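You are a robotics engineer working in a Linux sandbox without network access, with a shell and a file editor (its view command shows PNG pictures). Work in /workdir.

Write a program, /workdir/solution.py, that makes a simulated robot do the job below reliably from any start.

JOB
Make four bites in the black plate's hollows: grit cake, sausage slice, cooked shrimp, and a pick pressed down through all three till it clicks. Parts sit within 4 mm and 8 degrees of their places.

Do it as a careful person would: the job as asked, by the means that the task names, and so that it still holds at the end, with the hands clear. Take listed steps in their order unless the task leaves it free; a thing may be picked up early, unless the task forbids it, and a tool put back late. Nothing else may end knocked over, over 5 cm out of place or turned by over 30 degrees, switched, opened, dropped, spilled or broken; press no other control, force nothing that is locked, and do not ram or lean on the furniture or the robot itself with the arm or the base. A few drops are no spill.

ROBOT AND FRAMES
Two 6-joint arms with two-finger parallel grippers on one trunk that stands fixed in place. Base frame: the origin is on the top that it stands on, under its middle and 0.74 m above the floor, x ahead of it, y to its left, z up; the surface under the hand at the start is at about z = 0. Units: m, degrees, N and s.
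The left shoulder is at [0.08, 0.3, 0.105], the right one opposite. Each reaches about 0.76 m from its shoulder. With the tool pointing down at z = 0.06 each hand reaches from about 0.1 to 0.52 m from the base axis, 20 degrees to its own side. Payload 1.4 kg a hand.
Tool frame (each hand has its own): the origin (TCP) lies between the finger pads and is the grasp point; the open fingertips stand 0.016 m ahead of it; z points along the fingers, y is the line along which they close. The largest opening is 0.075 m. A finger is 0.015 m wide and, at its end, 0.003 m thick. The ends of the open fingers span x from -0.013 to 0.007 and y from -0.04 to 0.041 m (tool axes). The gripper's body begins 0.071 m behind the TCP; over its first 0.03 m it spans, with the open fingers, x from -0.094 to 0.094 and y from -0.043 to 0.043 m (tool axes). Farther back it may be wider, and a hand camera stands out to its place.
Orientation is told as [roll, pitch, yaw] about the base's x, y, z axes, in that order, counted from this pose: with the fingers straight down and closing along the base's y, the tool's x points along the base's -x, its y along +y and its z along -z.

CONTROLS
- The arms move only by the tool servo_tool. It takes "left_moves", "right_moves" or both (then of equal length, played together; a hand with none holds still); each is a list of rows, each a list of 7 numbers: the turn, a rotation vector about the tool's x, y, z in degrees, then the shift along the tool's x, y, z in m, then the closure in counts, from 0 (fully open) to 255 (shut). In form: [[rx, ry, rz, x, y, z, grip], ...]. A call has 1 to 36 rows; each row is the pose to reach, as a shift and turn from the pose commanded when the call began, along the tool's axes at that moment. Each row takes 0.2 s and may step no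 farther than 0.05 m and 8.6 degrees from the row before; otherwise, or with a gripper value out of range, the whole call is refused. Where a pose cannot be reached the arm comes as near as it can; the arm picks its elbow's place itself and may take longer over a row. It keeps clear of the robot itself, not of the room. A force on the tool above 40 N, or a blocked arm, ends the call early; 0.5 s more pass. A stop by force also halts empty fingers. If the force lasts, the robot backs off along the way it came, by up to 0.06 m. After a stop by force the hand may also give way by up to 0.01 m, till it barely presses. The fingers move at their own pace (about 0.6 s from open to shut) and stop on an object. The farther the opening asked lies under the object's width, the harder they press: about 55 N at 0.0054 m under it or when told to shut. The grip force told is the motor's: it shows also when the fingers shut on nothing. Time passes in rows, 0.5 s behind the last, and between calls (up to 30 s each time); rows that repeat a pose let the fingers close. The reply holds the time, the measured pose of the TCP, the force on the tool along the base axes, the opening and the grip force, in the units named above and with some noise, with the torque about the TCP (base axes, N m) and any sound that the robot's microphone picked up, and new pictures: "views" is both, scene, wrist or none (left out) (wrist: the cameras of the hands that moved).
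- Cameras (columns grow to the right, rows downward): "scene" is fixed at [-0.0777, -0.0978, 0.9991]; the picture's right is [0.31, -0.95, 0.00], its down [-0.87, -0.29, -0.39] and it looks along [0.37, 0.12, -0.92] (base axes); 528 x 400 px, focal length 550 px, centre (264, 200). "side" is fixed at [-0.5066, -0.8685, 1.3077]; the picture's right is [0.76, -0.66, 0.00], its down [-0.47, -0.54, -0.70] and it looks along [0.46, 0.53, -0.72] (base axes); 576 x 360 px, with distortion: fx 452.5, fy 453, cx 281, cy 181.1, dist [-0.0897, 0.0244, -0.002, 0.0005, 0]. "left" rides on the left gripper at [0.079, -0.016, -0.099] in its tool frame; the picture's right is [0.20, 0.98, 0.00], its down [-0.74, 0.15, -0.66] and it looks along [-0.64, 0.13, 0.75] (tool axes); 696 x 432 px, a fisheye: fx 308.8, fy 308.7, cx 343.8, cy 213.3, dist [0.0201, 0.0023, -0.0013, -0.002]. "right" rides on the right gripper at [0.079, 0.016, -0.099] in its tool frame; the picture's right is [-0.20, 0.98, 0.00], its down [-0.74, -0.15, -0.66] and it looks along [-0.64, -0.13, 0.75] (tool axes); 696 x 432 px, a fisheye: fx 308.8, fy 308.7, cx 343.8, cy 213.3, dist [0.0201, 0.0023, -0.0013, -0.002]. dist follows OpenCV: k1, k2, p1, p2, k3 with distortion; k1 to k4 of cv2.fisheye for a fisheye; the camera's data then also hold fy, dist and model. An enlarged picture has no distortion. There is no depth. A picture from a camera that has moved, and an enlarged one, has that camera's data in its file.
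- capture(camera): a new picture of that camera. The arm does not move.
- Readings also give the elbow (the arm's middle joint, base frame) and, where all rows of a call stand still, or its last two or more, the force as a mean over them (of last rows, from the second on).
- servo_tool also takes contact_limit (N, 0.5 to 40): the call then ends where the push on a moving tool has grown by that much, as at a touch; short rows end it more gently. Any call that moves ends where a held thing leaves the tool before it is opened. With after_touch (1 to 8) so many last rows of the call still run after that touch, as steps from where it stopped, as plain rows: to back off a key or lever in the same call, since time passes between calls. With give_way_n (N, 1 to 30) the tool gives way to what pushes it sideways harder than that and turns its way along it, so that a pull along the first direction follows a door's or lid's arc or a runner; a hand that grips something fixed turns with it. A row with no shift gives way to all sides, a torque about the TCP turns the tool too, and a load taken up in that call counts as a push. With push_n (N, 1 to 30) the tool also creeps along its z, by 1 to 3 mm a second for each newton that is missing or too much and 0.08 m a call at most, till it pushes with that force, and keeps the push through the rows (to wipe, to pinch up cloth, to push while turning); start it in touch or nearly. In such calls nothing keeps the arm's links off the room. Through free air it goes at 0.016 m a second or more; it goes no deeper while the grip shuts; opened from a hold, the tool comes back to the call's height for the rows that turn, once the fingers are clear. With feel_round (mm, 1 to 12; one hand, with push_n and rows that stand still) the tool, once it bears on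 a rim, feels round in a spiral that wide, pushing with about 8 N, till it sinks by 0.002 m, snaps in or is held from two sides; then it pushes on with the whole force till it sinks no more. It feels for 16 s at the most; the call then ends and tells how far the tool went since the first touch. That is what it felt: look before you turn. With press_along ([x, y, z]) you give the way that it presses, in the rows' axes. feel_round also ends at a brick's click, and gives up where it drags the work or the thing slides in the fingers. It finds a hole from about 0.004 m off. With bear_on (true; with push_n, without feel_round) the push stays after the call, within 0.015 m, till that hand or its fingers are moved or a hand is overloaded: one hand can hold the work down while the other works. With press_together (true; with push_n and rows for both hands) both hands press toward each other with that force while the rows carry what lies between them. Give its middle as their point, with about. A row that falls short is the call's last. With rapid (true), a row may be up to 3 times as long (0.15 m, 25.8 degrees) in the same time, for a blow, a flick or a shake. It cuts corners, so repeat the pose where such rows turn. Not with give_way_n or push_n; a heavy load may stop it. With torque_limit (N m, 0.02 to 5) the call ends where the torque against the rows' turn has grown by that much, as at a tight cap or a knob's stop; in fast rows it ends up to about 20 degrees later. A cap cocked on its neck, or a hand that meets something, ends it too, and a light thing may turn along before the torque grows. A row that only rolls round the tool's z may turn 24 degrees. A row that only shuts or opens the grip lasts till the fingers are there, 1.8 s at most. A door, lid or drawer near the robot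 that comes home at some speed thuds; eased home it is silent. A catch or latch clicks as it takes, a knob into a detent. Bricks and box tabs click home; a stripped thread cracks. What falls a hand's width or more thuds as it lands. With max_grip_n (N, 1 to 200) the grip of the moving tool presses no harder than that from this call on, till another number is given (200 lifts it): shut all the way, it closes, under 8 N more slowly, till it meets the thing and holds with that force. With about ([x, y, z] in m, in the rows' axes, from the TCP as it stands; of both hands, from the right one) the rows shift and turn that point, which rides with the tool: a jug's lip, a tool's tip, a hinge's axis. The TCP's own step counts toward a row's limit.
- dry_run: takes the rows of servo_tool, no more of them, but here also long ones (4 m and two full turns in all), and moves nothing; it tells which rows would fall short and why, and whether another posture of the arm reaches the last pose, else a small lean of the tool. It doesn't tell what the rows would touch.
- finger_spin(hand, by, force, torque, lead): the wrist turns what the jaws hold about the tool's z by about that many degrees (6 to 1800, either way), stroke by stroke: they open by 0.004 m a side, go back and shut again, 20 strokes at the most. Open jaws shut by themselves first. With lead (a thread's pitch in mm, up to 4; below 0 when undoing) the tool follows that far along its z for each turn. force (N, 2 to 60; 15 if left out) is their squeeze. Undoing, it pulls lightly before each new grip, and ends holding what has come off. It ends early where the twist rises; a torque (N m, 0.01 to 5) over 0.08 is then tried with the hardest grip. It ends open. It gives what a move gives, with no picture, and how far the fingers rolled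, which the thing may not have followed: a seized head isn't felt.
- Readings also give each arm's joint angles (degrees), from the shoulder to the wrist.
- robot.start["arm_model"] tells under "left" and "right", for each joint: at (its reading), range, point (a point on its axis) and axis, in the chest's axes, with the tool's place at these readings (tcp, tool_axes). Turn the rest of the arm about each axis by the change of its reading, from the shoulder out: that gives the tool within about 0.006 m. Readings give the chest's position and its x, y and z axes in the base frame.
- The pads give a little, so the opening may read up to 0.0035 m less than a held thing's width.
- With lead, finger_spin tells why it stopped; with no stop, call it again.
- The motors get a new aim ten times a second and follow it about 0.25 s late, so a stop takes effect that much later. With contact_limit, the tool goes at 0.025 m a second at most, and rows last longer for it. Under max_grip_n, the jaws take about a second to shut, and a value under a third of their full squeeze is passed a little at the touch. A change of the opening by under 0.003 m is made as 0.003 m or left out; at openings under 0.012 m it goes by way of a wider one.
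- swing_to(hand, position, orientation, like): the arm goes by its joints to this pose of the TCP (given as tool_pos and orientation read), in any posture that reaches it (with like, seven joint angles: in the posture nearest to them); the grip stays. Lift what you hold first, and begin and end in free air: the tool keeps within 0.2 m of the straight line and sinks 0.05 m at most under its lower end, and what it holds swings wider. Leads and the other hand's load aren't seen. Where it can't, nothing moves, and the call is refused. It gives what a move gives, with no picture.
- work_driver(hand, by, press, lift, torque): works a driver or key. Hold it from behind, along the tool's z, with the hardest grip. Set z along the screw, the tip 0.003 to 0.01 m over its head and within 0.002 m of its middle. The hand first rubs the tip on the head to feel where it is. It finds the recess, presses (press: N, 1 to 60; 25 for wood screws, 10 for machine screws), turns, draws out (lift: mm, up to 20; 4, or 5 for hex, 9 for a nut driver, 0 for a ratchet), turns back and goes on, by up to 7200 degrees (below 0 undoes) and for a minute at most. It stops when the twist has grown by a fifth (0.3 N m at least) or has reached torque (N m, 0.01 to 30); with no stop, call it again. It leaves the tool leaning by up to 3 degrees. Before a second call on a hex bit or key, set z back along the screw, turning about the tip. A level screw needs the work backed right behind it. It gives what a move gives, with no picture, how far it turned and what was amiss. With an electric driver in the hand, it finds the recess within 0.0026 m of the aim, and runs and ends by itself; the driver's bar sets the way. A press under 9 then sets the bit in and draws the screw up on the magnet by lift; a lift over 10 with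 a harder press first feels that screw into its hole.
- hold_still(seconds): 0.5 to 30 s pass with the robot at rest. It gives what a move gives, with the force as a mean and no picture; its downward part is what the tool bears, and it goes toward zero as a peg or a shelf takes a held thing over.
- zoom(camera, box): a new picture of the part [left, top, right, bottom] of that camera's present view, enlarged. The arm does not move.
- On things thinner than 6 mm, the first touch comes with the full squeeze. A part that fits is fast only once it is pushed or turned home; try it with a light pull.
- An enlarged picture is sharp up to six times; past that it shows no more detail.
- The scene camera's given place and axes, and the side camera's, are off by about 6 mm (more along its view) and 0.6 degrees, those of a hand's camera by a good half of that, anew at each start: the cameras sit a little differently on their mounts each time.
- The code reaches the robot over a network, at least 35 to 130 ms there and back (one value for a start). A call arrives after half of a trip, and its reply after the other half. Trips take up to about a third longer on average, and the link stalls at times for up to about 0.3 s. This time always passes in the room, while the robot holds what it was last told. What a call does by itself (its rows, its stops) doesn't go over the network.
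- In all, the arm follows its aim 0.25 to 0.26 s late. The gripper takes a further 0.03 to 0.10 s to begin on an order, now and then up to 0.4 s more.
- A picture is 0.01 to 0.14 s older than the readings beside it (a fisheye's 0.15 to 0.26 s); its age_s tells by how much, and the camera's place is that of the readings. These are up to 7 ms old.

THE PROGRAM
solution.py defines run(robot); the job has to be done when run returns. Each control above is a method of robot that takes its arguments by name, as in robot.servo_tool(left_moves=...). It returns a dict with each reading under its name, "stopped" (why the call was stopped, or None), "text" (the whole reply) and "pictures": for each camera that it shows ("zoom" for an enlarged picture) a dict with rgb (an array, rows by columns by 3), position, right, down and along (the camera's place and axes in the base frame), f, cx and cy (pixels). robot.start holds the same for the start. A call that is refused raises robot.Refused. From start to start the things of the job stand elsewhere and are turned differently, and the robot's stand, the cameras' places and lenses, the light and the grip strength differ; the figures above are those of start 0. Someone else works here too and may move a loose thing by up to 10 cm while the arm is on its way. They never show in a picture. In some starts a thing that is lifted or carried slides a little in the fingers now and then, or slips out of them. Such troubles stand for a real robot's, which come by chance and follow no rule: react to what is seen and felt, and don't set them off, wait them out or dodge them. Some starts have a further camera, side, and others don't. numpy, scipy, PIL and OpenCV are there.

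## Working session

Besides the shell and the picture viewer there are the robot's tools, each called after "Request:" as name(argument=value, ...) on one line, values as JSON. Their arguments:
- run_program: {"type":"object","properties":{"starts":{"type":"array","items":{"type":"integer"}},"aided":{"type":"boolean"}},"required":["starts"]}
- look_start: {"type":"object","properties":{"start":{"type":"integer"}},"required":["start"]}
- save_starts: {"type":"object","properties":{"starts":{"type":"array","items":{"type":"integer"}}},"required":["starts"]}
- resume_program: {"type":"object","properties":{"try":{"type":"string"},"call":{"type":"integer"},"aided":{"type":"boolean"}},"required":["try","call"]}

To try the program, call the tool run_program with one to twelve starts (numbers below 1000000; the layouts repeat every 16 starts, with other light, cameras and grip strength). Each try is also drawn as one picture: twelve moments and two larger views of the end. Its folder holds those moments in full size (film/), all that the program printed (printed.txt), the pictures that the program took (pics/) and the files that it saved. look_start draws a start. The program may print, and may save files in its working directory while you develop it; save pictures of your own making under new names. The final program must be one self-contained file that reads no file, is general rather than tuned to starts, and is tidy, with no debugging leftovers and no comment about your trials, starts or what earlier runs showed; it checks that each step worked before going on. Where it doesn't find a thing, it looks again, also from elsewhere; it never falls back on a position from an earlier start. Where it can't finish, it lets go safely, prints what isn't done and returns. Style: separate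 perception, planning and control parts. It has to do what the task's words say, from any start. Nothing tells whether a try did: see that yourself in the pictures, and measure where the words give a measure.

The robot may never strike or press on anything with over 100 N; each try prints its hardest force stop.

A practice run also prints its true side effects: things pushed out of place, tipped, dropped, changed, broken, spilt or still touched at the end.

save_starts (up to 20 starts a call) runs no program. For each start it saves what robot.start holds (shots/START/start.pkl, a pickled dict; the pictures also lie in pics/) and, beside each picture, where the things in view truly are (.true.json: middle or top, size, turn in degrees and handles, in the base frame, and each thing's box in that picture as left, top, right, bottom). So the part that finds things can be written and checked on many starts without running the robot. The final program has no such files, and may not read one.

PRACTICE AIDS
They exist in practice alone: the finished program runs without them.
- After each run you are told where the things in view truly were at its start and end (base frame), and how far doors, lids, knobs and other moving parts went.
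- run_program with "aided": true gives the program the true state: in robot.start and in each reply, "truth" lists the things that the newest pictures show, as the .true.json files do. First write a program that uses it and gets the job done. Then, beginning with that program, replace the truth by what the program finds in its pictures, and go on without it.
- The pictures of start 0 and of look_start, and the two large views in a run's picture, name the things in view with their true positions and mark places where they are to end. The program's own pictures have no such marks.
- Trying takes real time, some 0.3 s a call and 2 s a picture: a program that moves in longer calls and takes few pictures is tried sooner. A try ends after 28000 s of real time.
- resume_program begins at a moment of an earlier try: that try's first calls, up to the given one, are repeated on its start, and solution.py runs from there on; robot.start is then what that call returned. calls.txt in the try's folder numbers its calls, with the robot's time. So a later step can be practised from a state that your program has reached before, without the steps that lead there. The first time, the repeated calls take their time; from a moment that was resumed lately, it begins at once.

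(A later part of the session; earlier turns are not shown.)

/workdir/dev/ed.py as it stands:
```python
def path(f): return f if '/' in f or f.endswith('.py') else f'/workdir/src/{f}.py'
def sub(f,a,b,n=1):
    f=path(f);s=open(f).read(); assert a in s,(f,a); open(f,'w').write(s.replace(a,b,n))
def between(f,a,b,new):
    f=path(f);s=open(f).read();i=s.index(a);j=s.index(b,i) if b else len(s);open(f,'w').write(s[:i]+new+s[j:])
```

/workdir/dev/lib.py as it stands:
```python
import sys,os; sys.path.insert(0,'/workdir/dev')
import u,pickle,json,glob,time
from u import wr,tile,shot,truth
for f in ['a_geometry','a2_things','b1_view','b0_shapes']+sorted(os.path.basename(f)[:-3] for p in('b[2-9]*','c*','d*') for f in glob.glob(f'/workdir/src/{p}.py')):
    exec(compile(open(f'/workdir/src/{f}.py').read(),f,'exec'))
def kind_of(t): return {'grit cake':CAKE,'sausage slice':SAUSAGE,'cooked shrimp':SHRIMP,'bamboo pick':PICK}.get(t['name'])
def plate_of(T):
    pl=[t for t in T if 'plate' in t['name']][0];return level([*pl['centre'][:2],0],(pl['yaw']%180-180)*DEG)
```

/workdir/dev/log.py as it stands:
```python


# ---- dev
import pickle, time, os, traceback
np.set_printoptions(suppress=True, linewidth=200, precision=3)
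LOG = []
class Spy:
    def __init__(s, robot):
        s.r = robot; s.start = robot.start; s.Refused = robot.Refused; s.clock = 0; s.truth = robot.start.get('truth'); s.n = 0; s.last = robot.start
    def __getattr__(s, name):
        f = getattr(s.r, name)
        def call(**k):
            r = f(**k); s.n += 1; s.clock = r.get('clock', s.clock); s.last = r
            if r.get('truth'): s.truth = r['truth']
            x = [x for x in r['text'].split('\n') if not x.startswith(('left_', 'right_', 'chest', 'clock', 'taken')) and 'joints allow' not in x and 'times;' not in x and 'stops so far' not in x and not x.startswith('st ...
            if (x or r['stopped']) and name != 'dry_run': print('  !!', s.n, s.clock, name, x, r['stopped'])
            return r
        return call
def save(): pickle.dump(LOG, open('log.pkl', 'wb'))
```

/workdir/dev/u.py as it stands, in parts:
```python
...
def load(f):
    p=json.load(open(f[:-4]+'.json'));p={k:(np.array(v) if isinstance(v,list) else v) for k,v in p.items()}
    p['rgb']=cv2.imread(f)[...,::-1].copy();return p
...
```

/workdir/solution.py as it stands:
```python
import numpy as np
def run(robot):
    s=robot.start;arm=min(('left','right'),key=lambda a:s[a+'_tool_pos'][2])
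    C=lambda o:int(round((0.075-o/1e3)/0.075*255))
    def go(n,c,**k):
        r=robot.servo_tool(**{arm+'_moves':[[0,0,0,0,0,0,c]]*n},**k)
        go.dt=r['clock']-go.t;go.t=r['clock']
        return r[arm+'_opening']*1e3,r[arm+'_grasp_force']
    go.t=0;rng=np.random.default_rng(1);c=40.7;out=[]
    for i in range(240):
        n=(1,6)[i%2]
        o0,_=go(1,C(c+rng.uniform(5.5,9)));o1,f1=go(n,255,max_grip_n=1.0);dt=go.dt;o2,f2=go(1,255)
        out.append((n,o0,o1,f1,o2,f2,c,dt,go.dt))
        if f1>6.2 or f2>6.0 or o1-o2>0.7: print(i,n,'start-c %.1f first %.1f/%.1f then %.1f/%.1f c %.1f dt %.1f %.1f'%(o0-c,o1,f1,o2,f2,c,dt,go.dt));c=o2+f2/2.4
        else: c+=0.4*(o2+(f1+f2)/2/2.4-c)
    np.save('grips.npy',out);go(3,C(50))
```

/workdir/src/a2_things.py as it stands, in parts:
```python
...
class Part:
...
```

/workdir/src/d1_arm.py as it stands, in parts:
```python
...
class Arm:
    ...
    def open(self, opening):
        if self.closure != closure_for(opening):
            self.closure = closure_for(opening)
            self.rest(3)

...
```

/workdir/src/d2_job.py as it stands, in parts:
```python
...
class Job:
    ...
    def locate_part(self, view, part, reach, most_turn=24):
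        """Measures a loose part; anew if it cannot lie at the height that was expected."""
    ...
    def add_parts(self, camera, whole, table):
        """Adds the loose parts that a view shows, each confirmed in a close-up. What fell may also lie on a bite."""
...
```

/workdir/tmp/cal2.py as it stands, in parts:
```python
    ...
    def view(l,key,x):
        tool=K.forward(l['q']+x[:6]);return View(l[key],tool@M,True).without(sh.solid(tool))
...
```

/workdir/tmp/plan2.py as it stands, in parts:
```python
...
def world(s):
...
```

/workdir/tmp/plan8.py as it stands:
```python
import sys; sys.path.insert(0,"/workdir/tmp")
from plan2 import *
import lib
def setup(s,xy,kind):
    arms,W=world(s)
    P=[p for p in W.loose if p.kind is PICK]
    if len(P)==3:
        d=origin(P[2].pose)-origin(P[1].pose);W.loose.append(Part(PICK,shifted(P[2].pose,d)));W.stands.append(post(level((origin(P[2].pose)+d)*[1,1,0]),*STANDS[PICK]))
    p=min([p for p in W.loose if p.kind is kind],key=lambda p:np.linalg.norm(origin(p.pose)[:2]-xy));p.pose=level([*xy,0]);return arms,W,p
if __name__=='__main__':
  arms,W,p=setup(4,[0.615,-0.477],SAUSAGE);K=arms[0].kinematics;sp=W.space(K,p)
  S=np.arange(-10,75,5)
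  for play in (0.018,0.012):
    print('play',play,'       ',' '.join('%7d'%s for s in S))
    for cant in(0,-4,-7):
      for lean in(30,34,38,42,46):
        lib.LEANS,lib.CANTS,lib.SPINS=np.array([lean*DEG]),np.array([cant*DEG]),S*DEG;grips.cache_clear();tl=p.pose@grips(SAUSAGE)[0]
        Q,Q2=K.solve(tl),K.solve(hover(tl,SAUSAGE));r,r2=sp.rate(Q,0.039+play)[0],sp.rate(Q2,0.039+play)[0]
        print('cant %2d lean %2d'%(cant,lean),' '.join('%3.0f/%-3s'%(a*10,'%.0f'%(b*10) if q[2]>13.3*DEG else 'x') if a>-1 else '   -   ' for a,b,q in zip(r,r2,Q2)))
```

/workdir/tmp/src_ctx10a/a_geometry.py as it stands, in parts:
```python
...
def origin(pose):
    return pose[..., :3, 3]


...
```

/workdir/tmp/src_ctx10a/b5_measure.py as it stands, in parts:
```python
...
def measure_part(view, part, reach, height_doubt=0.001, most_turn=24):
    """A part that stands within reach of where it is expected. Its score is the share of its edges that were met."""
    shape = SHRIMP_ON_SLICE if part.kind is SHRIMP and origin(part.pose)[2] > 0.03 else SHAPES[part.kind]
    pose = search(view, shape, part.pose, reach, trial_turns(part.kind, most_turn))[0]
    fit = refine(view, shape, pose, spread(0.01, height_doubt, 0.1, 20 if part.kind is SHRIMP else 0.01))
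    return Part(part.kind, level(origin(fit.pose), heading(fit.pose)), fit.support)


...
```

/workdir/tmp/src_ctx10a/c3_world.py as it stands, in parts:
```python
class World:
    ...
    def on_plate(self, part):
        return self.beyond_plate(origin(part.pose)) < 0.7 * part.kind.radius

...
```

```bash
cd /workdir && python - <<'EOF'
import sys; sys.path.insert(0,'dev')
from ed import *
between('d2_job','    def locate_part(self','    def add_parts(self','''    def locate_part(self, view, part, reach, most_turn=24):
        """Measures a loose part; anew if it may lie at another height than was expected."""
        def measure(part, reach, most_turn):
            seen = measure_part(view, part, reach, 0.0002 if self.world.on_plate(part) else 0.001, most_turn)
            return seen, seen if part.kind is PICK else Part(part.kind, self.world.laid(seen, origin(view.pose)), seen.score)

        seen, laid = measure(part, reach, most_turn)
        if abs(origin(laid.pose)[2] - origin(part.pose)[2]) < 0.002:
            return laid
        _, again = measure(laid, 0.006, 8)
        return again if again.score > seen.score - 0.1 else seen

''')
EOF
sed -n '/def locate_part/,/def review_bite/p' src/d2_job.py | sed -n '10,16p'; grep -E "MOVE|PLACED|SETBACK|NOWAY|survey|measure grit" runs/042_start4/trace.txt | cut -c1-150 | sed -n '1,34p'; ls runs/042_start4/pics | sed -n '1,400p' | grep -v json | tr '\n' ' ' | cut -c1-1500
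```

```text
        _, again = measure(laid, 0.006, 8)
        return again if again.score > seen.score - 0.1 else seen

    def add_parts(self, camera, whole, table):
        """Adds the loose parts that a view shows, each confirmed in a close-up. What fell may also lie on a bite."""
        world = self.world
        candidates = [(part, 0.008) for part in find_parts(whole.without(solids(world.loose + world.placed()), 1), table)]
11 14   measure grit [0.080 -0.120 -0.000] d [1.4 1.6 -0.4 0.0] sup 0.89 cand 1.00 vs true [1.1 -0.2 -0.4] tilt 0
14 14   measure grit [0.339 0.162 -0.000] d [0.6 2.7 -0.2 -0.0] sup 0.92 cand 1.00 vs true [0.9 -3.1 -0.2] tilt 0
15 14   measure grit [0.461 0.151 -0.000] d [2.1 2.6 -0.2 0.0] sup 0.92 cand 1.00 vs true [0.4 -3.5 -0.2] tilt 0
17 14   measure grit [0.605 0.086 -0.000] d [2.4 2.4 -0.2 0.0] sup 0.89 cand 0.99 vs true [-1.2 -4.1 -0.2] tilt 0
21 14 survey plate [0.295 -0.173 -0.000] -91.1 card [0.538 -0.213 0.000] [4, 4, 4, 4] spots 12
69 100 MOVE grit cake left [0.339 0.162 -0.000] -> 0 cost 0.1 lean 7
73 112   measure grit [0.340 0.164 0.000] d [0.5 2.0 0.3 0.0] sup 0.93 cand 0.92 vs true [-1.0 -2.5 0.1] tilt 0
93 141   measure grit [0.296 -0.057 0.007] d [-0.5 0.1 0.0 0.0] sup 0.94 cand 0.00 vs true [-0.0 -1.4 0.0] tilt 0
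93 141 PLACED grit cake 0 [-0.1 -0.4 7.0] 
93 141 MOVE grit cake left [0.461 0.151 -0.000] -> 1 cost 0.1 lean 15
97 147   measure grit [0.461 0.153 -0.000] d [0.4 1.9 -0.2 0.0] sup 0.93 cand 0.92 vs true [-2.3 -3.2 -0.5] tilt 0
116 174   measure grit [0.296 -0.134 0.007] d [0.7 0.6 -0.0 0.0] sup 0.75 cand 0.00 vs true [-0.6 -0.6 -0.0] tilt 0
116 174 PLACED grit cake 1 [-0.6 0.6 7.0] 
116 174 MOVE grit cake left [0.605 0.086 -0.000] -> 2 cost 1.1 lean 35
120 181   measure grit [0.606 0.088 -0.002] d [1.3 1.2 -1.3 0.0] sup 0.88 cand 0.89 vs true [-2.6 -3.0 -1.8] tilt 0
136 205 NOWAY the grit cake cannot be left as it is held
148 223   measure grit [0.608 0.088 -0.001] d [2.0 -0.4 -0.4 0.0] sup 0.85 cand 0.00 vs true [-2.8 -2.7 -1.7] tilt 0
148 223 MOVE grit cake right [0.080 -0.120 -0.000] -> 3 cost 0.1 lean 7
154 240   measure grit [0.080 -0.120 0.000] d [-0.4 0.4 0.7 -0.0] sup 0.94 cand 0.89 vs true [0.7 -0.6 -0.0] tilt 0
173 268   measure grit [0.293 -0.290 0.007] d [0.1 0.3 -0.0 -0.0] sup 0.88 cand 0.00 vs true [-0.3 1.0 -0.0] tilt 0
173 268 PLACED grit cake 3 [-0.3 0.1 7.0] 
173 268 MOVE grit cake left [0.607 0.088 -0.001] -> 2 cost 1.8 lean 40
179 282   measure grit [0.623 0.109 -0.001] d [16.0 20.4 -0.0 -0.0] sup 0.11 cand 0.00 vs true [-41.9 -87.1 -1.1] tilt 0
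179 282 SETBACK a grit cake is no longer where it was
197 291   measure grit [0.296 -0.057 0.007] d [-0.1 -0.3 -0.0 -0.0] sup 0.93 cand 0.00 vs true [0.3 -1.5 -0.0] tilt 0
198 291   measure grit [0.296 -0.134 0.007] d [0.0 -0.1 -0.0 -0.0] sup 0.89 cand 0.00 vs true [-0.5 -0.7 -0.0] tilt 0
199 291   measure grit [0.292 -0.289 0.007] d [0.1 0.7 -0.0 0.0] sup 0.92 cand 0.00 vs true [-1.0 1.1 -0.0] tilt 0
199 291 survey plate [0.295 -0.173 -0.000] -91.1 card [0.538 -0.213 0.000] [0, 4, 4, 4] spots 12
250 384 SETBACK no grit cake is to be found
268 394   measure grit [0.296 -0.057 0.007] d [-0.1 -0.3 -0.0 -0.0] sup 0.91 cand 0.00 vs true [0.3 -1.5 -0.0] tilt 0
269 394   measure grit [0.296 -0.134 0.007] d [0.0 -0.1 -0.0 -0.0] sup 0.89 cand 0.00 vs true [-0.5 -0.7 -0.0] tilt 0
270 394   measure grit [0.292 -0.289 0.007] d [0.1 0.7 -0.0 0.0] sup 0.93 cand 0.00 vs true [-1.1 1.1 -0.0] tilt 0
270 394 survey plate [0.295 -0.173 -0.000] -91.1 card [0.538 -0.213 0.000] [0, 4, 4, 4] spots 12
323 485 SETBACK no grit cake is to be found
000_left.png 000_right.png 000_scene.png 000_side.png 007_scene.png 008_zoom.png 009_zoom.png 010_zoom.png 011_zoom.png 012_zoom.png 013_zoom.png 014_zoom.png 015_zoom.png 016_zoom.png 017_zoom.png 018_zoom.png 019_zoom.png 020_zoom.png 021_zoom.png 023_zoom.png 024_zoom.png 028_zoom.png 032_zoom.png 035_zoom.png 039_zoom.png 042_zoom.png 046_zoom.png 049_zoom.png 053_scene.png 057_zoom.png 060_zoom.png 064_zoom.png 067_zoom.png 071_zoom.png 074_zoom.png 078_zoom.png 082_scene.png 088_zoom.png 098_zoom.png 102_zoom.png 111_zoom.png 116_zoom.png 126_zoom.png 129_zoom.png 138_zoom.png 142_zoom.png 161_zoom.png 164_zoom.png 174_zoom.png 181_zoom.png 192_zoom.png 196_zoom.png 202_zoom.png 209_zoom.png 214_scene.png 215_zoom.png 216_zoom.png 217_zoom.png 218_zoom.png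 219_zoom.png 220_zoom.png 221_zoom.png 222_zoom.png 223_zoom.png 224_zoom.png 225_zoom.png 226_zoom.png 227_zoom.png 228_zoom.png 229_zoom.png 230_zoom.png 233_right.png 234_scene.png 235_zoom.png 238_right.png 239_scene.png 242_right.png 243_scene.png 244_zoom.png 245_zoom.png 246_zoom.png 247_zoom.png 251_right.png 252_scene.png 255_right.png 256_scene.png 261_left.png 262_scene.png 265_left.png 266_scene.png 267_zoom.png 268_zoom.png 271_left.png 272_scene.png 276_left.png 277_scene.png 280_left.png 281_scene.png 285_scene.png 286_zoom.png 287_zoom.png 288_zoom.png 289_zoom.png 290_zoom.png 291_zoom.png 292_zoom.png 293_zoom.png 294_zoom.png 295_zoom.png 296_zoom.png 297_zoom.png 298_zoom.png 299_zoom.png 300_zoom.
```

View /workdir/runs/042_start4/film.png

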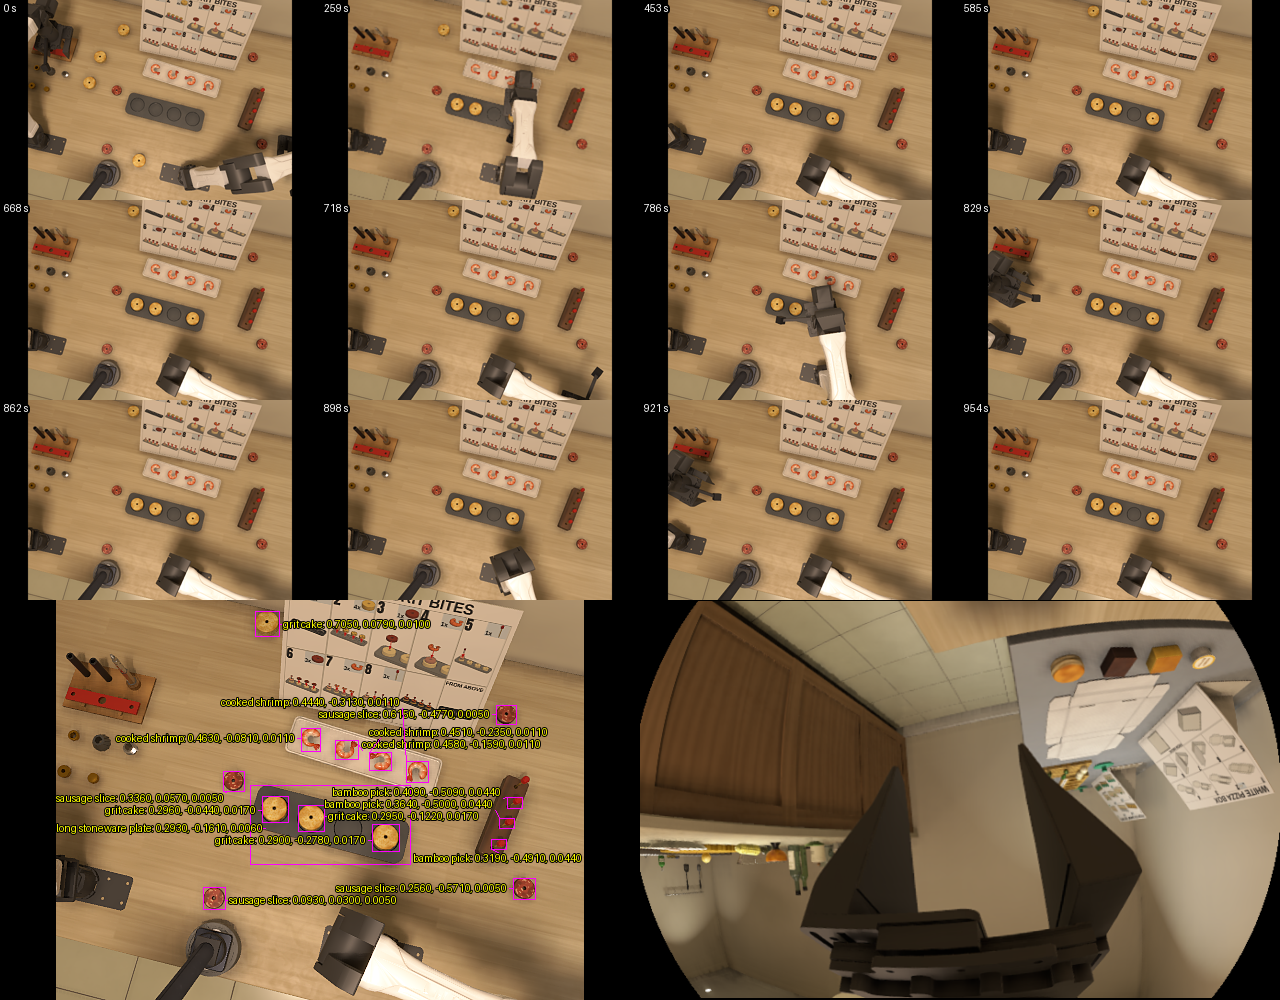

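```bash
cd /workdir && grep -E "MOVE|SETBACK|NOWAY|BARRED|settle" runs/042_start11/trace.txt | cut -c1-120 | awk '$1>=325' | head -48; grep -E "MOVE" runs/042_start11/trace.txt | awk '$1>=325' | wc -l;  cat tmp/near3.py | head -50; grep -n "class TopView" -A22 src/b1_view.py
```

```text
328 494 MOVE sausage slice right [0.308 -0.093 0.027] -> 1 cost 0.1 lean 0
334 509 MOVE sausage slice right [0.143 -0.394 -0.000] -> 3 cost 2.3 lean 10
338 515   BARRED right 0 of 6 [-63 -19 123 86 5 -25] 0.057
338 515 NOWAY the right arm would meet the robot's body
338 515 MOVE sausage slice right [0.143 -0.393 -0.001] -> 3 cost 3.8 lean 0
342 517   BARRED right 0 of 6 [-58 -29 126 84 -0 -31] 0.057
342 517 NOWAY the right arm would meet the robot's body
342 517 MOVE sausage slice right [0.143 -0.395 -0.001] -> 3 cost 4.8 lean 20
346 520   BARRED right 0 of 6 [-65 -8 119 89 7 -18] 0.057
346 520 NOWAY the right arm would meet the robot's body
346 520 MOVE sausage slice right [0.143 -0.393 -0.001] -> 3 cost 6.3 lean 10
350 523   BARRED right 0 of 6 [-69 -22 125 86 6 -34] 0.057
350 523 NOWAY the right arm would meet the robot's body
350 523 MOVE sausage slice right [0.142 -0.394 -0.001] -> 3 cost 7.2 lean 28
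354 526   BARRED right 3 of 6 [-62 8 120 81 7 -11] 0.057
354 526 NOWAY the right arm would meet the robot's body
354 526 MOVE sausage slice right [0.143 -0.394 -0.001] -> 3 cost 8.7 lean 10
358 529   BARRED right 0 of 6 [-60 -18 122 86 4 -19] 0.057
358 529 NOWAY the right arm would meet the robot's body
358 529 MOVE sausage slice right [0.142 -0.394 -0.001] -> 3 cost 9.8 lean 0
362 532   BARRED right 0 of 6 [-57 -29 126 84 -0 -27] 0.057
362 532 NOWAY the right arm would meet the robot's body
362 532 MOVE sausage slice right [0.143 -0.395 -0.001] -> 3 cost 10.4 lean 20
366 535   BARRED right 0 of 6 [-72 -11 121 89 9 -26] 0.057
366 535 NOWAY the right arm would meet the robot's body
366 535 MOVE sausage slice right [0.143 -0.393 -0.001] -> 3 cost 11.3 lean 20
370 538   BARRED right 0 of 6 [-60 -6 118 89 5 -13] 0.057
370 538 NOWAY the right arm would meet the robot's body
370 538 MOVE sausage slice right [0.143 -0.393 -0.001] -> 3 cost 13.0 lean 0
374 542   BARRED right 0 of 6 [-59 -30 126 84 -0 -34] 0.057
374 542 NOWAY the right arm would meet the robot's body
374 542 MOVE sausage slice right [0.143 -0.395 -0.001] -> 3 cost 13.1 lean 28
378 545   BARRED right 0 of 6 [-67 0 116 92 9 -15] 0.057
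378 545 NOWAY the right arm would meet the robot's body
378 545 MOVE sausage slice right [0.143 -0.393 -0.001] -> 3 cost 14.5 lean 10
382 548   BARRED right 0 of 6 [-69 -22 125 86 6 -34] 0.057
382 548 NOWAY the right arm would meet the robot's body
382 548 MOVE sausage slice right [0.142 -0.393 -0.001] -> 3 cost 15.3 lean 28
386 551   BARRED right 3 of 6 [-59 8 120 81 5 -8] 0.057
386 551 NOWAY the right arm would meet the robot's body
386 551 MOVE sausage slice right [0.143 -0.394 -0.001] -> 3 cost 17.4 lean 10
390 554   BARRED right 0 of 6 [-61 -18 123 86 4 -22] 0.057
390 554 NOWAY the right arm would meet the robot's body
390 554 MOVE sausage slice right [0.142 -0.393 -0.001] -> 3 cost 18.8 lean 0
394 557   BARRED right 0 of 6 [-57 -29 126 84 -0 -27] 0.057
394 557 NOWAY the right arm would meet the robot's body
394 557 MOVE sausage slice right [0.143 -0.395 -0.001] -> 3 cost 18.9 lean 28
398 560   BARRED right 0 of 6 [-69 -1 117 91 10 -17] 0.057
99
import sys; sys.path.insert(0,"/workdir/dev")
from lib import *
class R: start=shot(11)
K=Arm(R,'right').kinematics
L=[l for l in pickle.load(open(f'runs/041_start11/log.pkl','rb')) if l['tag']=='near'][0]['out']
Q=np.array([o[5] for o in L]);bad=np.array([o[7] is not None for o in L]);row=np.array([o[7][0] if o[7] else 9 for o in L]);sh=np.array([o[7][2] if o[7] else 0 for o in L])
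K.set_errors(np.zeros(6),np.zeros(6));K.true=lambda q:q
ce,ra,wa,(s_,e_)=Space(K,[]).balls(Q,0.057,())
tool=K.forward(Q)
# positions of the two fingertips relative to the base
for i in np.argsort(Q[:,0]):
    if row[i]>=8 and Q[i,0]<-50*DEG and abs(Q[i,5])<40*DEG:
        f=(ce[i,[0,13]]-K.base)*1e3;w=(ce[i,32]-K.base)*1e3
        print((Q[i]/DEG).round(),'tips',f[0].round(),f[1].round(),'cam',((ce[i,31]-K.base)*1e3).round(),'BAD %.0f'%(sh[i]*1e3) if bad[i] else '')
79:class TopView:
80-    """A level plane of a view as seen from straight above, in colours that count from the table's."""
81-
82-    STEP = 0.0015
83-    CORNER, SIZE = np.array([-0.2, -0.75]), (600, 1000)
84-
85-    def __init__(self, view, height, table=None):
86-        self.view, self.height = view, height
87-        rows, columns = np.mgrid[:self.SIZE[1], :self.SIZE[0]]
88-        self.points = self.place(np.dstack([columns, rows]))
89-        pixels = view.project(self.points)
90-        steep = (origin(view.pose) - self.points)[..., 2] > 0.3 * np.linalg.norm(origin(view.pose) - self.points, axis=-1)
91-        self.seen = steep & (sample(view.hidden, pixels, 1) == 0)
92-        colours = hues(sample(blur(view.rgb, 0.5), pixels, 0))
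93-        middle = self.seen & (abs(self.points[..., 0] - 0.25) < 0.25)
94-        self.table = np.median(colours[middle], axis=0) if table is None else table
95-        self.red, self.yellow, self.light = ((colours - self.table) * self.seen[..., None]).transpose(2, 0, 1)
96-
97-    def place(self, cells):
98-        return np.concatenate([self.CORNER + self.STEP * cells, np.full(cells.shape[:-1] + (1,), self.height)], -1)
99-
100-    @classmethod
101-    def cells(cls, points):
```

```bash
cd /workdir && cat tmp/exp_near.py; cat tmp/plan9.py | head -40; python - <<'EOF'
import sys; sys.path.insert(0,"/workdir/dev")
from lib import *
for run in ('041_start11','041_start15'):
    L=[l for l in pickle.load(open(f'runs/{run}/log.pkl','rb')) if l['tag']=='near']
    for l in L: print(run,l.keys(),len(l['out']),l['out'][0])
EOF
```

```text
def run(robot):
    _G['r']=r=Spy(robot);job=Job(r);job.take_stock();W=job.world
    out=[]
    for part in W.loose:
        arm=min(job.arms,key=lambda a:np.linalg.norm(origin(part.pose)-apply(a.kinematics.stand,a.kinematics.base)));K=arm.kinematics
        d=origin(inverse(K.stand)@part.pose)-K.base;rad=np.hypot(*d[:2])
        if rad>0.125: continue
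        print(part.kind.name,origin(part.pose),arm.name,'r %.3f'%rad,'limits',K.low/DEG,K.high/DEG)
        arm.open(part.kind.width+PLAY_TO_TAKE)
        safe=np.array([np.arctan2(d[1],d[0]),-5*DEG,100*DEG,75*DEG,0,0]);safe[0]=np.clip(safe[0],K.low[0]+.1,K.high[0]-.1)
        job.go(arm,safe)
        sp=W.space(K,part);T=part.pose@grips(part.kind)
        for i,lean in enumerate(LEANS):
            for j,spin in enumerate(SPINS):
                for h in (0,0.02,part.kind.lift):
                    q=K.solve(shifted(T[i,j],h*UP))
                    if K.margin(q)<1*DEG or j%2: continue
                    room=sp.rate(q[None],arm.opening)[0][0]
                    t=r.dry_run(**arm.rows(np.linspace(arm.aim,q,9)[1:]))['text']
                    m=re.search(r'\(row (\d+): ([^;]*); short by ([\d.]+)',t)
                    out.append((arm.name,part.kind.name,lean,spin,h,q,room,m and (int(m[1]),m[2],float(m[3])),K.stand,K.offsets))
    LOG.append(dict(tag='near',n=0,out=out));save()
import sys; sys.path.insert(0,"/workdir/tmp")
from plan8 import *
C=[setup(4,[0.615,-0.477],SAUSAGE),setup(11,[0.132,-0.38],SAUSAGE)]
lib.LEANS, lib.CANTS = DEG * np.transpose([(lean, 0) for lean in (-42,-35, -28, -20, -10, 0, 7, 15, 22, 29, 35, 40, 44, 48)]+[(lean, cant) for lean in (-35, 39, 44) for cant in (-6, 6)])
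for back,low in((0.05,0),(0.08,0),(0.05,0.025),(0.03,0.035),(0.07,0.025)):
    def hv(tool,kind):
        ahead = unit(np.cross(tool[..., :3, 1], UP));lean = np.sum(ahead * tool[..., :3, 2], -1, keepdims=True)
        return shifted(tool, (kind.lift-np.interp(lean,[0.5,1],[0,low])) * UP + np.interp(lean, [-1, 0.2, 0.5, 1], [0.072, 0, 0, -back]) * ahead)
    lib.hover=hv
    for (arms,W,p),n in zip(C,(8,40)):
        if n>8 and (back,low)!=(0.05,0): continue
        K=arms[0].kinematics;c=posture_costs(W.space(K,p),p.pose@grips(p.kind),p.kind,PLAY_TO_TAKE)+grip_costs(p.kind)
        print(back,low,np.isfinite(c).sum())
        for j in np.argsort(c.ravel())[:int(min(np.isfinite(c).sum(),n))]:
            a,b=np.unravel_index(j,c.shape);tl=p.pose@grips(p.kind)[a,b];Q=K.solve(np.array([tl,hv(tl,p.kind)]))
            print('    %.1f'%c[a,b],round(lib.LEANS[a]/DEG),round(lib.CANTS[a]/DEG),round(SPINS[b]/DEG),(Q[0]/DEG).round().astype(int),(Q[1,2:4]/DEG).round(),W.space(K,p).rate(Q,p.kind.width+PLAY_TO_TAKE)[0].round(2))
041_start11 dict_keys(['tag', 'n', 'out']) 433 ('right', 'sausage slice', np.float64(-0.6108652381980153), np.float64(0.0), 0, array([-0.371,  0.248,  2.069,  1.441, -0.192,  0.333]), np.float64(-1.112204892248634), None, array([[ 1.   , -0.014, -0.021,  0.005],
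       [ 0.014,  1.   , -0.001, -0.015],
       [ 0.021,  0.   ,  1.   , -0.002],
       [ 0.   ,  0.   ,  0.   ,  1.   ]]), array([-0.001,  0.004,  0.007, -0.018, -0.019, -0.04 ]))
041_start15 dict_keys(['tag', 'n', 'out']) 211 ('left', 'sausage slice', np.float64(-0.6108652381980153), np.float64(0.0), 0, array([ 0.381, -0.488,  2.685,  1.569,  0.188, -0.274]), np.float64(-2.5708950029553734), (3, "the arm would meet the robot's body", 0.017), array([[ 1.   , -0.001, -0.023,  0.006],
       [ 0.001,  1.   ,  0.002,  0.003],
       [ 0.023, -0.002,  1.   , -0.002],
       [ 0.   ,  0.   ,  0.   ,  1.   ]]), array([ 0.001,  0.005,  0.003, -0.023,  0.039, -0.039]))
```

```bash
cd /workdir && ls src dev && wc -l src/* && cat dev/build.sh && dev/build.sh dev/log.py dev/trace.py && python -c "import solution; print('ok')" && python -m pyflakes solution.py 2>&1 | head
```

```text
dev:
build.sh
ed.py
exp2.py
exp3.py
exp_head.py
kin.py
lib.py
log.py
show.py
trace.py
u.py

src:
a2_things.py
a_geometry.py
b0_shapes.py
b1_view.py
b2_find.py
b3_fit.py
b4_calibrate.py
b5_measure.py
c1_kinematics.py
c2_room.py
c3_world.py
c4_moves.py
d1_arm.py
d2_job.py
   47 src/a2_things.py
  111 src/a_geometry.py
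  112 src/b0_shapes.py
  133 src/b1_view.py
   74 src/b2_find.py
   68 src/b3_fit.py
   57 src/b4_calibrate.py
   46 src/b5_measure.py
   97 src/c1_kinematics.py
  148 src/c2_room.py
  132 src/c3_world.py
  136 src/c4_moves.py
  239 src/d1_arm.py
  413 src/d2_job.py
 1813 total
#!/bin/bash
# usage: build.sh [tail files]
cd /workdir; cat src/a_geometry.py src/a2_things.py src/b1_view.py src/b0_shapes.py src/b[2-9]*.py src/c*.py src/d*.py "$@" > ${OUT:-solution.py}
ok
python3.13: No module named pyflakes
```

```bash
cd /workdir && cat src/a2_things* && cat src/c1_kinematics*
```

```text
@dataclass(frozen=True)
class Kind:
    name: str
    radius: float
    height: float
    seat: float  # the height of its underside in a finished bite
    width: float  # the opening at which the fingers touch it
    force: float  # at which the fingers stop closing, in N
    clearance: float  # of the fingertips over its underside
    lift: float  # how far it goes straight up and down
    lean: float  # of the hand, where there is a choice


CAKE = Kind("grit cake", 0.026, 0.020, 0.007, 0.0495, 3.0, 0.006, 0.045, 5 * DEG)
SAUSAGE = Kind("sausage slice", 0.021, 0.010, 0.027, 0.041, 1.0, 0.0025, 0.045, 5 * DEG)
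SHRIMP = Kind("shrimp", 0.022, 0.015, 0.037, 0.0405, 1.0, 0.002, 0.045, 5 * DEG)
PICK = Kind("pick", 0.007, 0.078, 0.011, 0.013, 40.0, 0.059, 0.056, 15 * DEG)
KINDS = (CAKE, SAUSAGE, SHRIMP, PICK)

# The recipe card's steps: which part goes into which hollows, counted from the left.
STEPS = [(CAKE, (0, 1, 2, 3)), *[(kind, hollows) for hollows in ((0,), (1, 2, 3)) for kind in KINDS[1:]]]
SHRIMP_MIDDLE, SHRIMP_WIDTH = np.array([0.0008, 0.0019, 0]), 0.041  # between fingers that just touch it
SHRIMP_TURN = 119 * DEG  # of its open side from the plate's x, as the card draws it

PLATE_SIZE = np.array([0.324, 0.092, 0.012])
PLATE_CORNER = 0.0203
HOLLOWS = np.array([[x, 0, 0] for x in (-0.117, -0.039, 0.039, 0.117)])  # the plate's x points to the robot's right
HOLLOW_RADIUS = 0.0295
HOLE_RADIUS = 0.0033
TRAY_FLOOR, HOLDER_FLOOR = 0.004, 0.005
STANDS = {SHRIMP: (0.05, 0.0), PICK: (0.032, 0.03)}  # radius and height of the piece of tray or holder under one part
PICK_HEAD = 0.069  # its middle, from the tip
CARD_WIDTH, CARD_LENGTH, CARD_LEAN = 0.42, 0.297, 32 * DEG
WALL_BEHIND_CARD = 0.19

FULL_OPENING = 0.075
FINGERS_DOWN = np.diag([-1.0, 1.0, -1.0])
PAD_POINT = np.array([-0.001, 0, 0.012])  # in tool axes; it meets a held part's axis


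@dataclass(eq=False)
class Part:
    kind: Kind
    pose: np.ndarray
    score: float = 0.0


# ======================================================================================== planning

HAND_WEIGHT = np.array([-0.03, 0, -0.1])  # where it acts, in tool axes
SAG = np.array([0, 1.6, -0.7, 6.5, 9.8, 0]) * DEG  # of each joint, for a metre of that weight's lever


class Kinematics:
    """One arm. Its angles are azimuth, shoulder, elbow, wrist pitch, wrist yaw and roll.

    forward and inverse go by the maker's model, as the readings do; tool and solve add the arm's own errors.
    """

    def __init__(self, model, chest):
        moving = np.ptp(model["range"], axis=1) > 0
        points = np.array(model["point"])[moving] + chest
        axes = np.array(model["axis"])[moving]
        tool = frame(np.add(model["tcp"], chest), turn(turn_vector(np.transpose(model["tool_axes"]))))
        wrist = points[5] + axes[5] * ((points[4] - points[5]) @ axes[5])
        self.base = points[0] * [1, 1, 0]
        self.shoulder = np.linalg.norm((points[1] - self.base)[:2]), points[1, 2]
        self.links = np.linalg.norm(np.diff([*points[1:4], wrist], axis=0), axis=1)
        self.hand = tool[:3, :3].T @ (origin(tool) - wrist)
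        self.set_errors(USUAL_ERRORS[:6], USUAL_ERRORS[6:12])
        angles = self.inverse(tool)
        signs = np.sign(np.sum(self.jacobian(angles)[3:].T * axes, axis=1))
        travel = (np.array(model["range"]).T - model["at"])[:, moving] * DEG
        self.low, self.high = np.sort(angles + signs * travel, axis=0)

    @staticmethod
    def bearings(azimuth):
        cos, sin = np.cos(azimuth), np.sin(azimuth)
        return np.stack([cos, sin, 0 * cos], -1), np.stack([-sin, cos, 0 * cos], -1)

    def chain(self, angles):
        """The tool's pose, the joints (shoulder, elbow, forearm's end, wrist) and the wrist's outward side."""
        out, across = self.bearings(angles[..., 0])
        joints = [self.base + self.shoulder[0] * out + self.shoulder[1] * UP]
        for index, length in enumerate(self.links):
            pitch = angles[..., 1:index + 2].sum(-1, keepdims=True)
            along = np.sin(pitch) * out + np.cos(pitch) * UP
            joints.append(joints[-1] + length * along)
        normal = np.cos(pitch) * out - np.sin(pitch) * UP
        yaw, roll = angles[..., 4:5], angles[..., 5:6]
        z = np.cos(yaw) * along + np.sin(yaw) * across
        x = np.cos(roll) * normal - np.sin(roll) * np.cross(z, normal)
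        axes = np.stack([x, np.cross(z, x), z], -1)
        return frame(joints[-1] + axes @ self.hand, axes), joints, -normal

    def forward(self, angles):
        return self.chain(angles)[0]

    def inverse(self, tool):
        """The angles for tool poses; NaN where the arm is too short."""
        x, y, z = (tool[..., :3, index] for index in range(3))
        wrist = origin(tool) - tool[..., :3, :3] @ self.hand - self.base
        azimuth = np.arctan2(wrist[..., 1], wrist[..., 0])
        out, across = self.bearings(azimuth)
        pitch = np.arctan2(np.sum(z * out, -1), z[..., 2]) % (2 * np.pi)
        upper, fore, last = self.links
        reach = np.sum(wrist * out, -1) - last * np.sin(pitch) - self.shoulder[0]
        rise = wrist[..., 2] - last * np.cos(pitch) - self.shoulder[1]
        cosine = (reach ** 2 + rise ** 2 - upper ** 2 - fore ** 2) / (2 * upper * fore)
        elbow = np.arccos(np.where(abs(cosine) < 1, cosine, np.nan))
        shoulder = np.arctan2(reach, rise) - np.arctan2(fore * np.sin(elbow), upper + fore * cosine)
        normal = np.cos(pitch)[..., None] * out - np.sin(pitch)[..., None] * UP
        return np.stack([azimuth, shoulder, elbow, pitch - shoulder - elbow, np.arcsin(np.sum(z * across, -1)),
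                         np.arctan2(np.sum(normal * y, -1), np.sum(normal * x, -1))], -1)

    def jacobian(self, angles):
        return difference(self.forward(angles + 1e-5 * np.eye(6)), self.forward(angles)).T / 1e-5

    def set_errors(self, offsets, foot_step):
        self.offsets, self.stand = offsets, nudged(frame(self.base), foot_step) @ frame(-self.base)

    def sag(self, angles):
        tool, joints, outward = self.chain(angles)
        weight, across = origin(tool @ frame(HAND_WEIGHT)), self.bearings(angles[..., 0])[1]
        levers = [np.sum(np.cross(joint - weight, UP) * axis, -1) for joint, axis in zip(joints, [across] * 3 + [outward])]
        return SAG * np.stack([0 * levers[0], *levers, 0 * levers[0]], -1)

    def true(self, read):
        return read + self.offsets + self.sag(read)

    def tool(self, read):
        """Where the tool truly is at these readings."""
        return self.stand @ self.forward(self.true(read))

    def solve(self, tool):
        """The readings at which the tool is truly at this pose."""
        read = self.inverse(inverse(self.stand) @ tool) - self.offsets
        return read - self.sag(read)

    def margin(self, angles):
        """How far the nearest joint is from its end; negative out of reach."""
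        return np.nan_to_num(np.minimum(angles - self.low, self.high - angles).min(-1), nan=-1.0)
```

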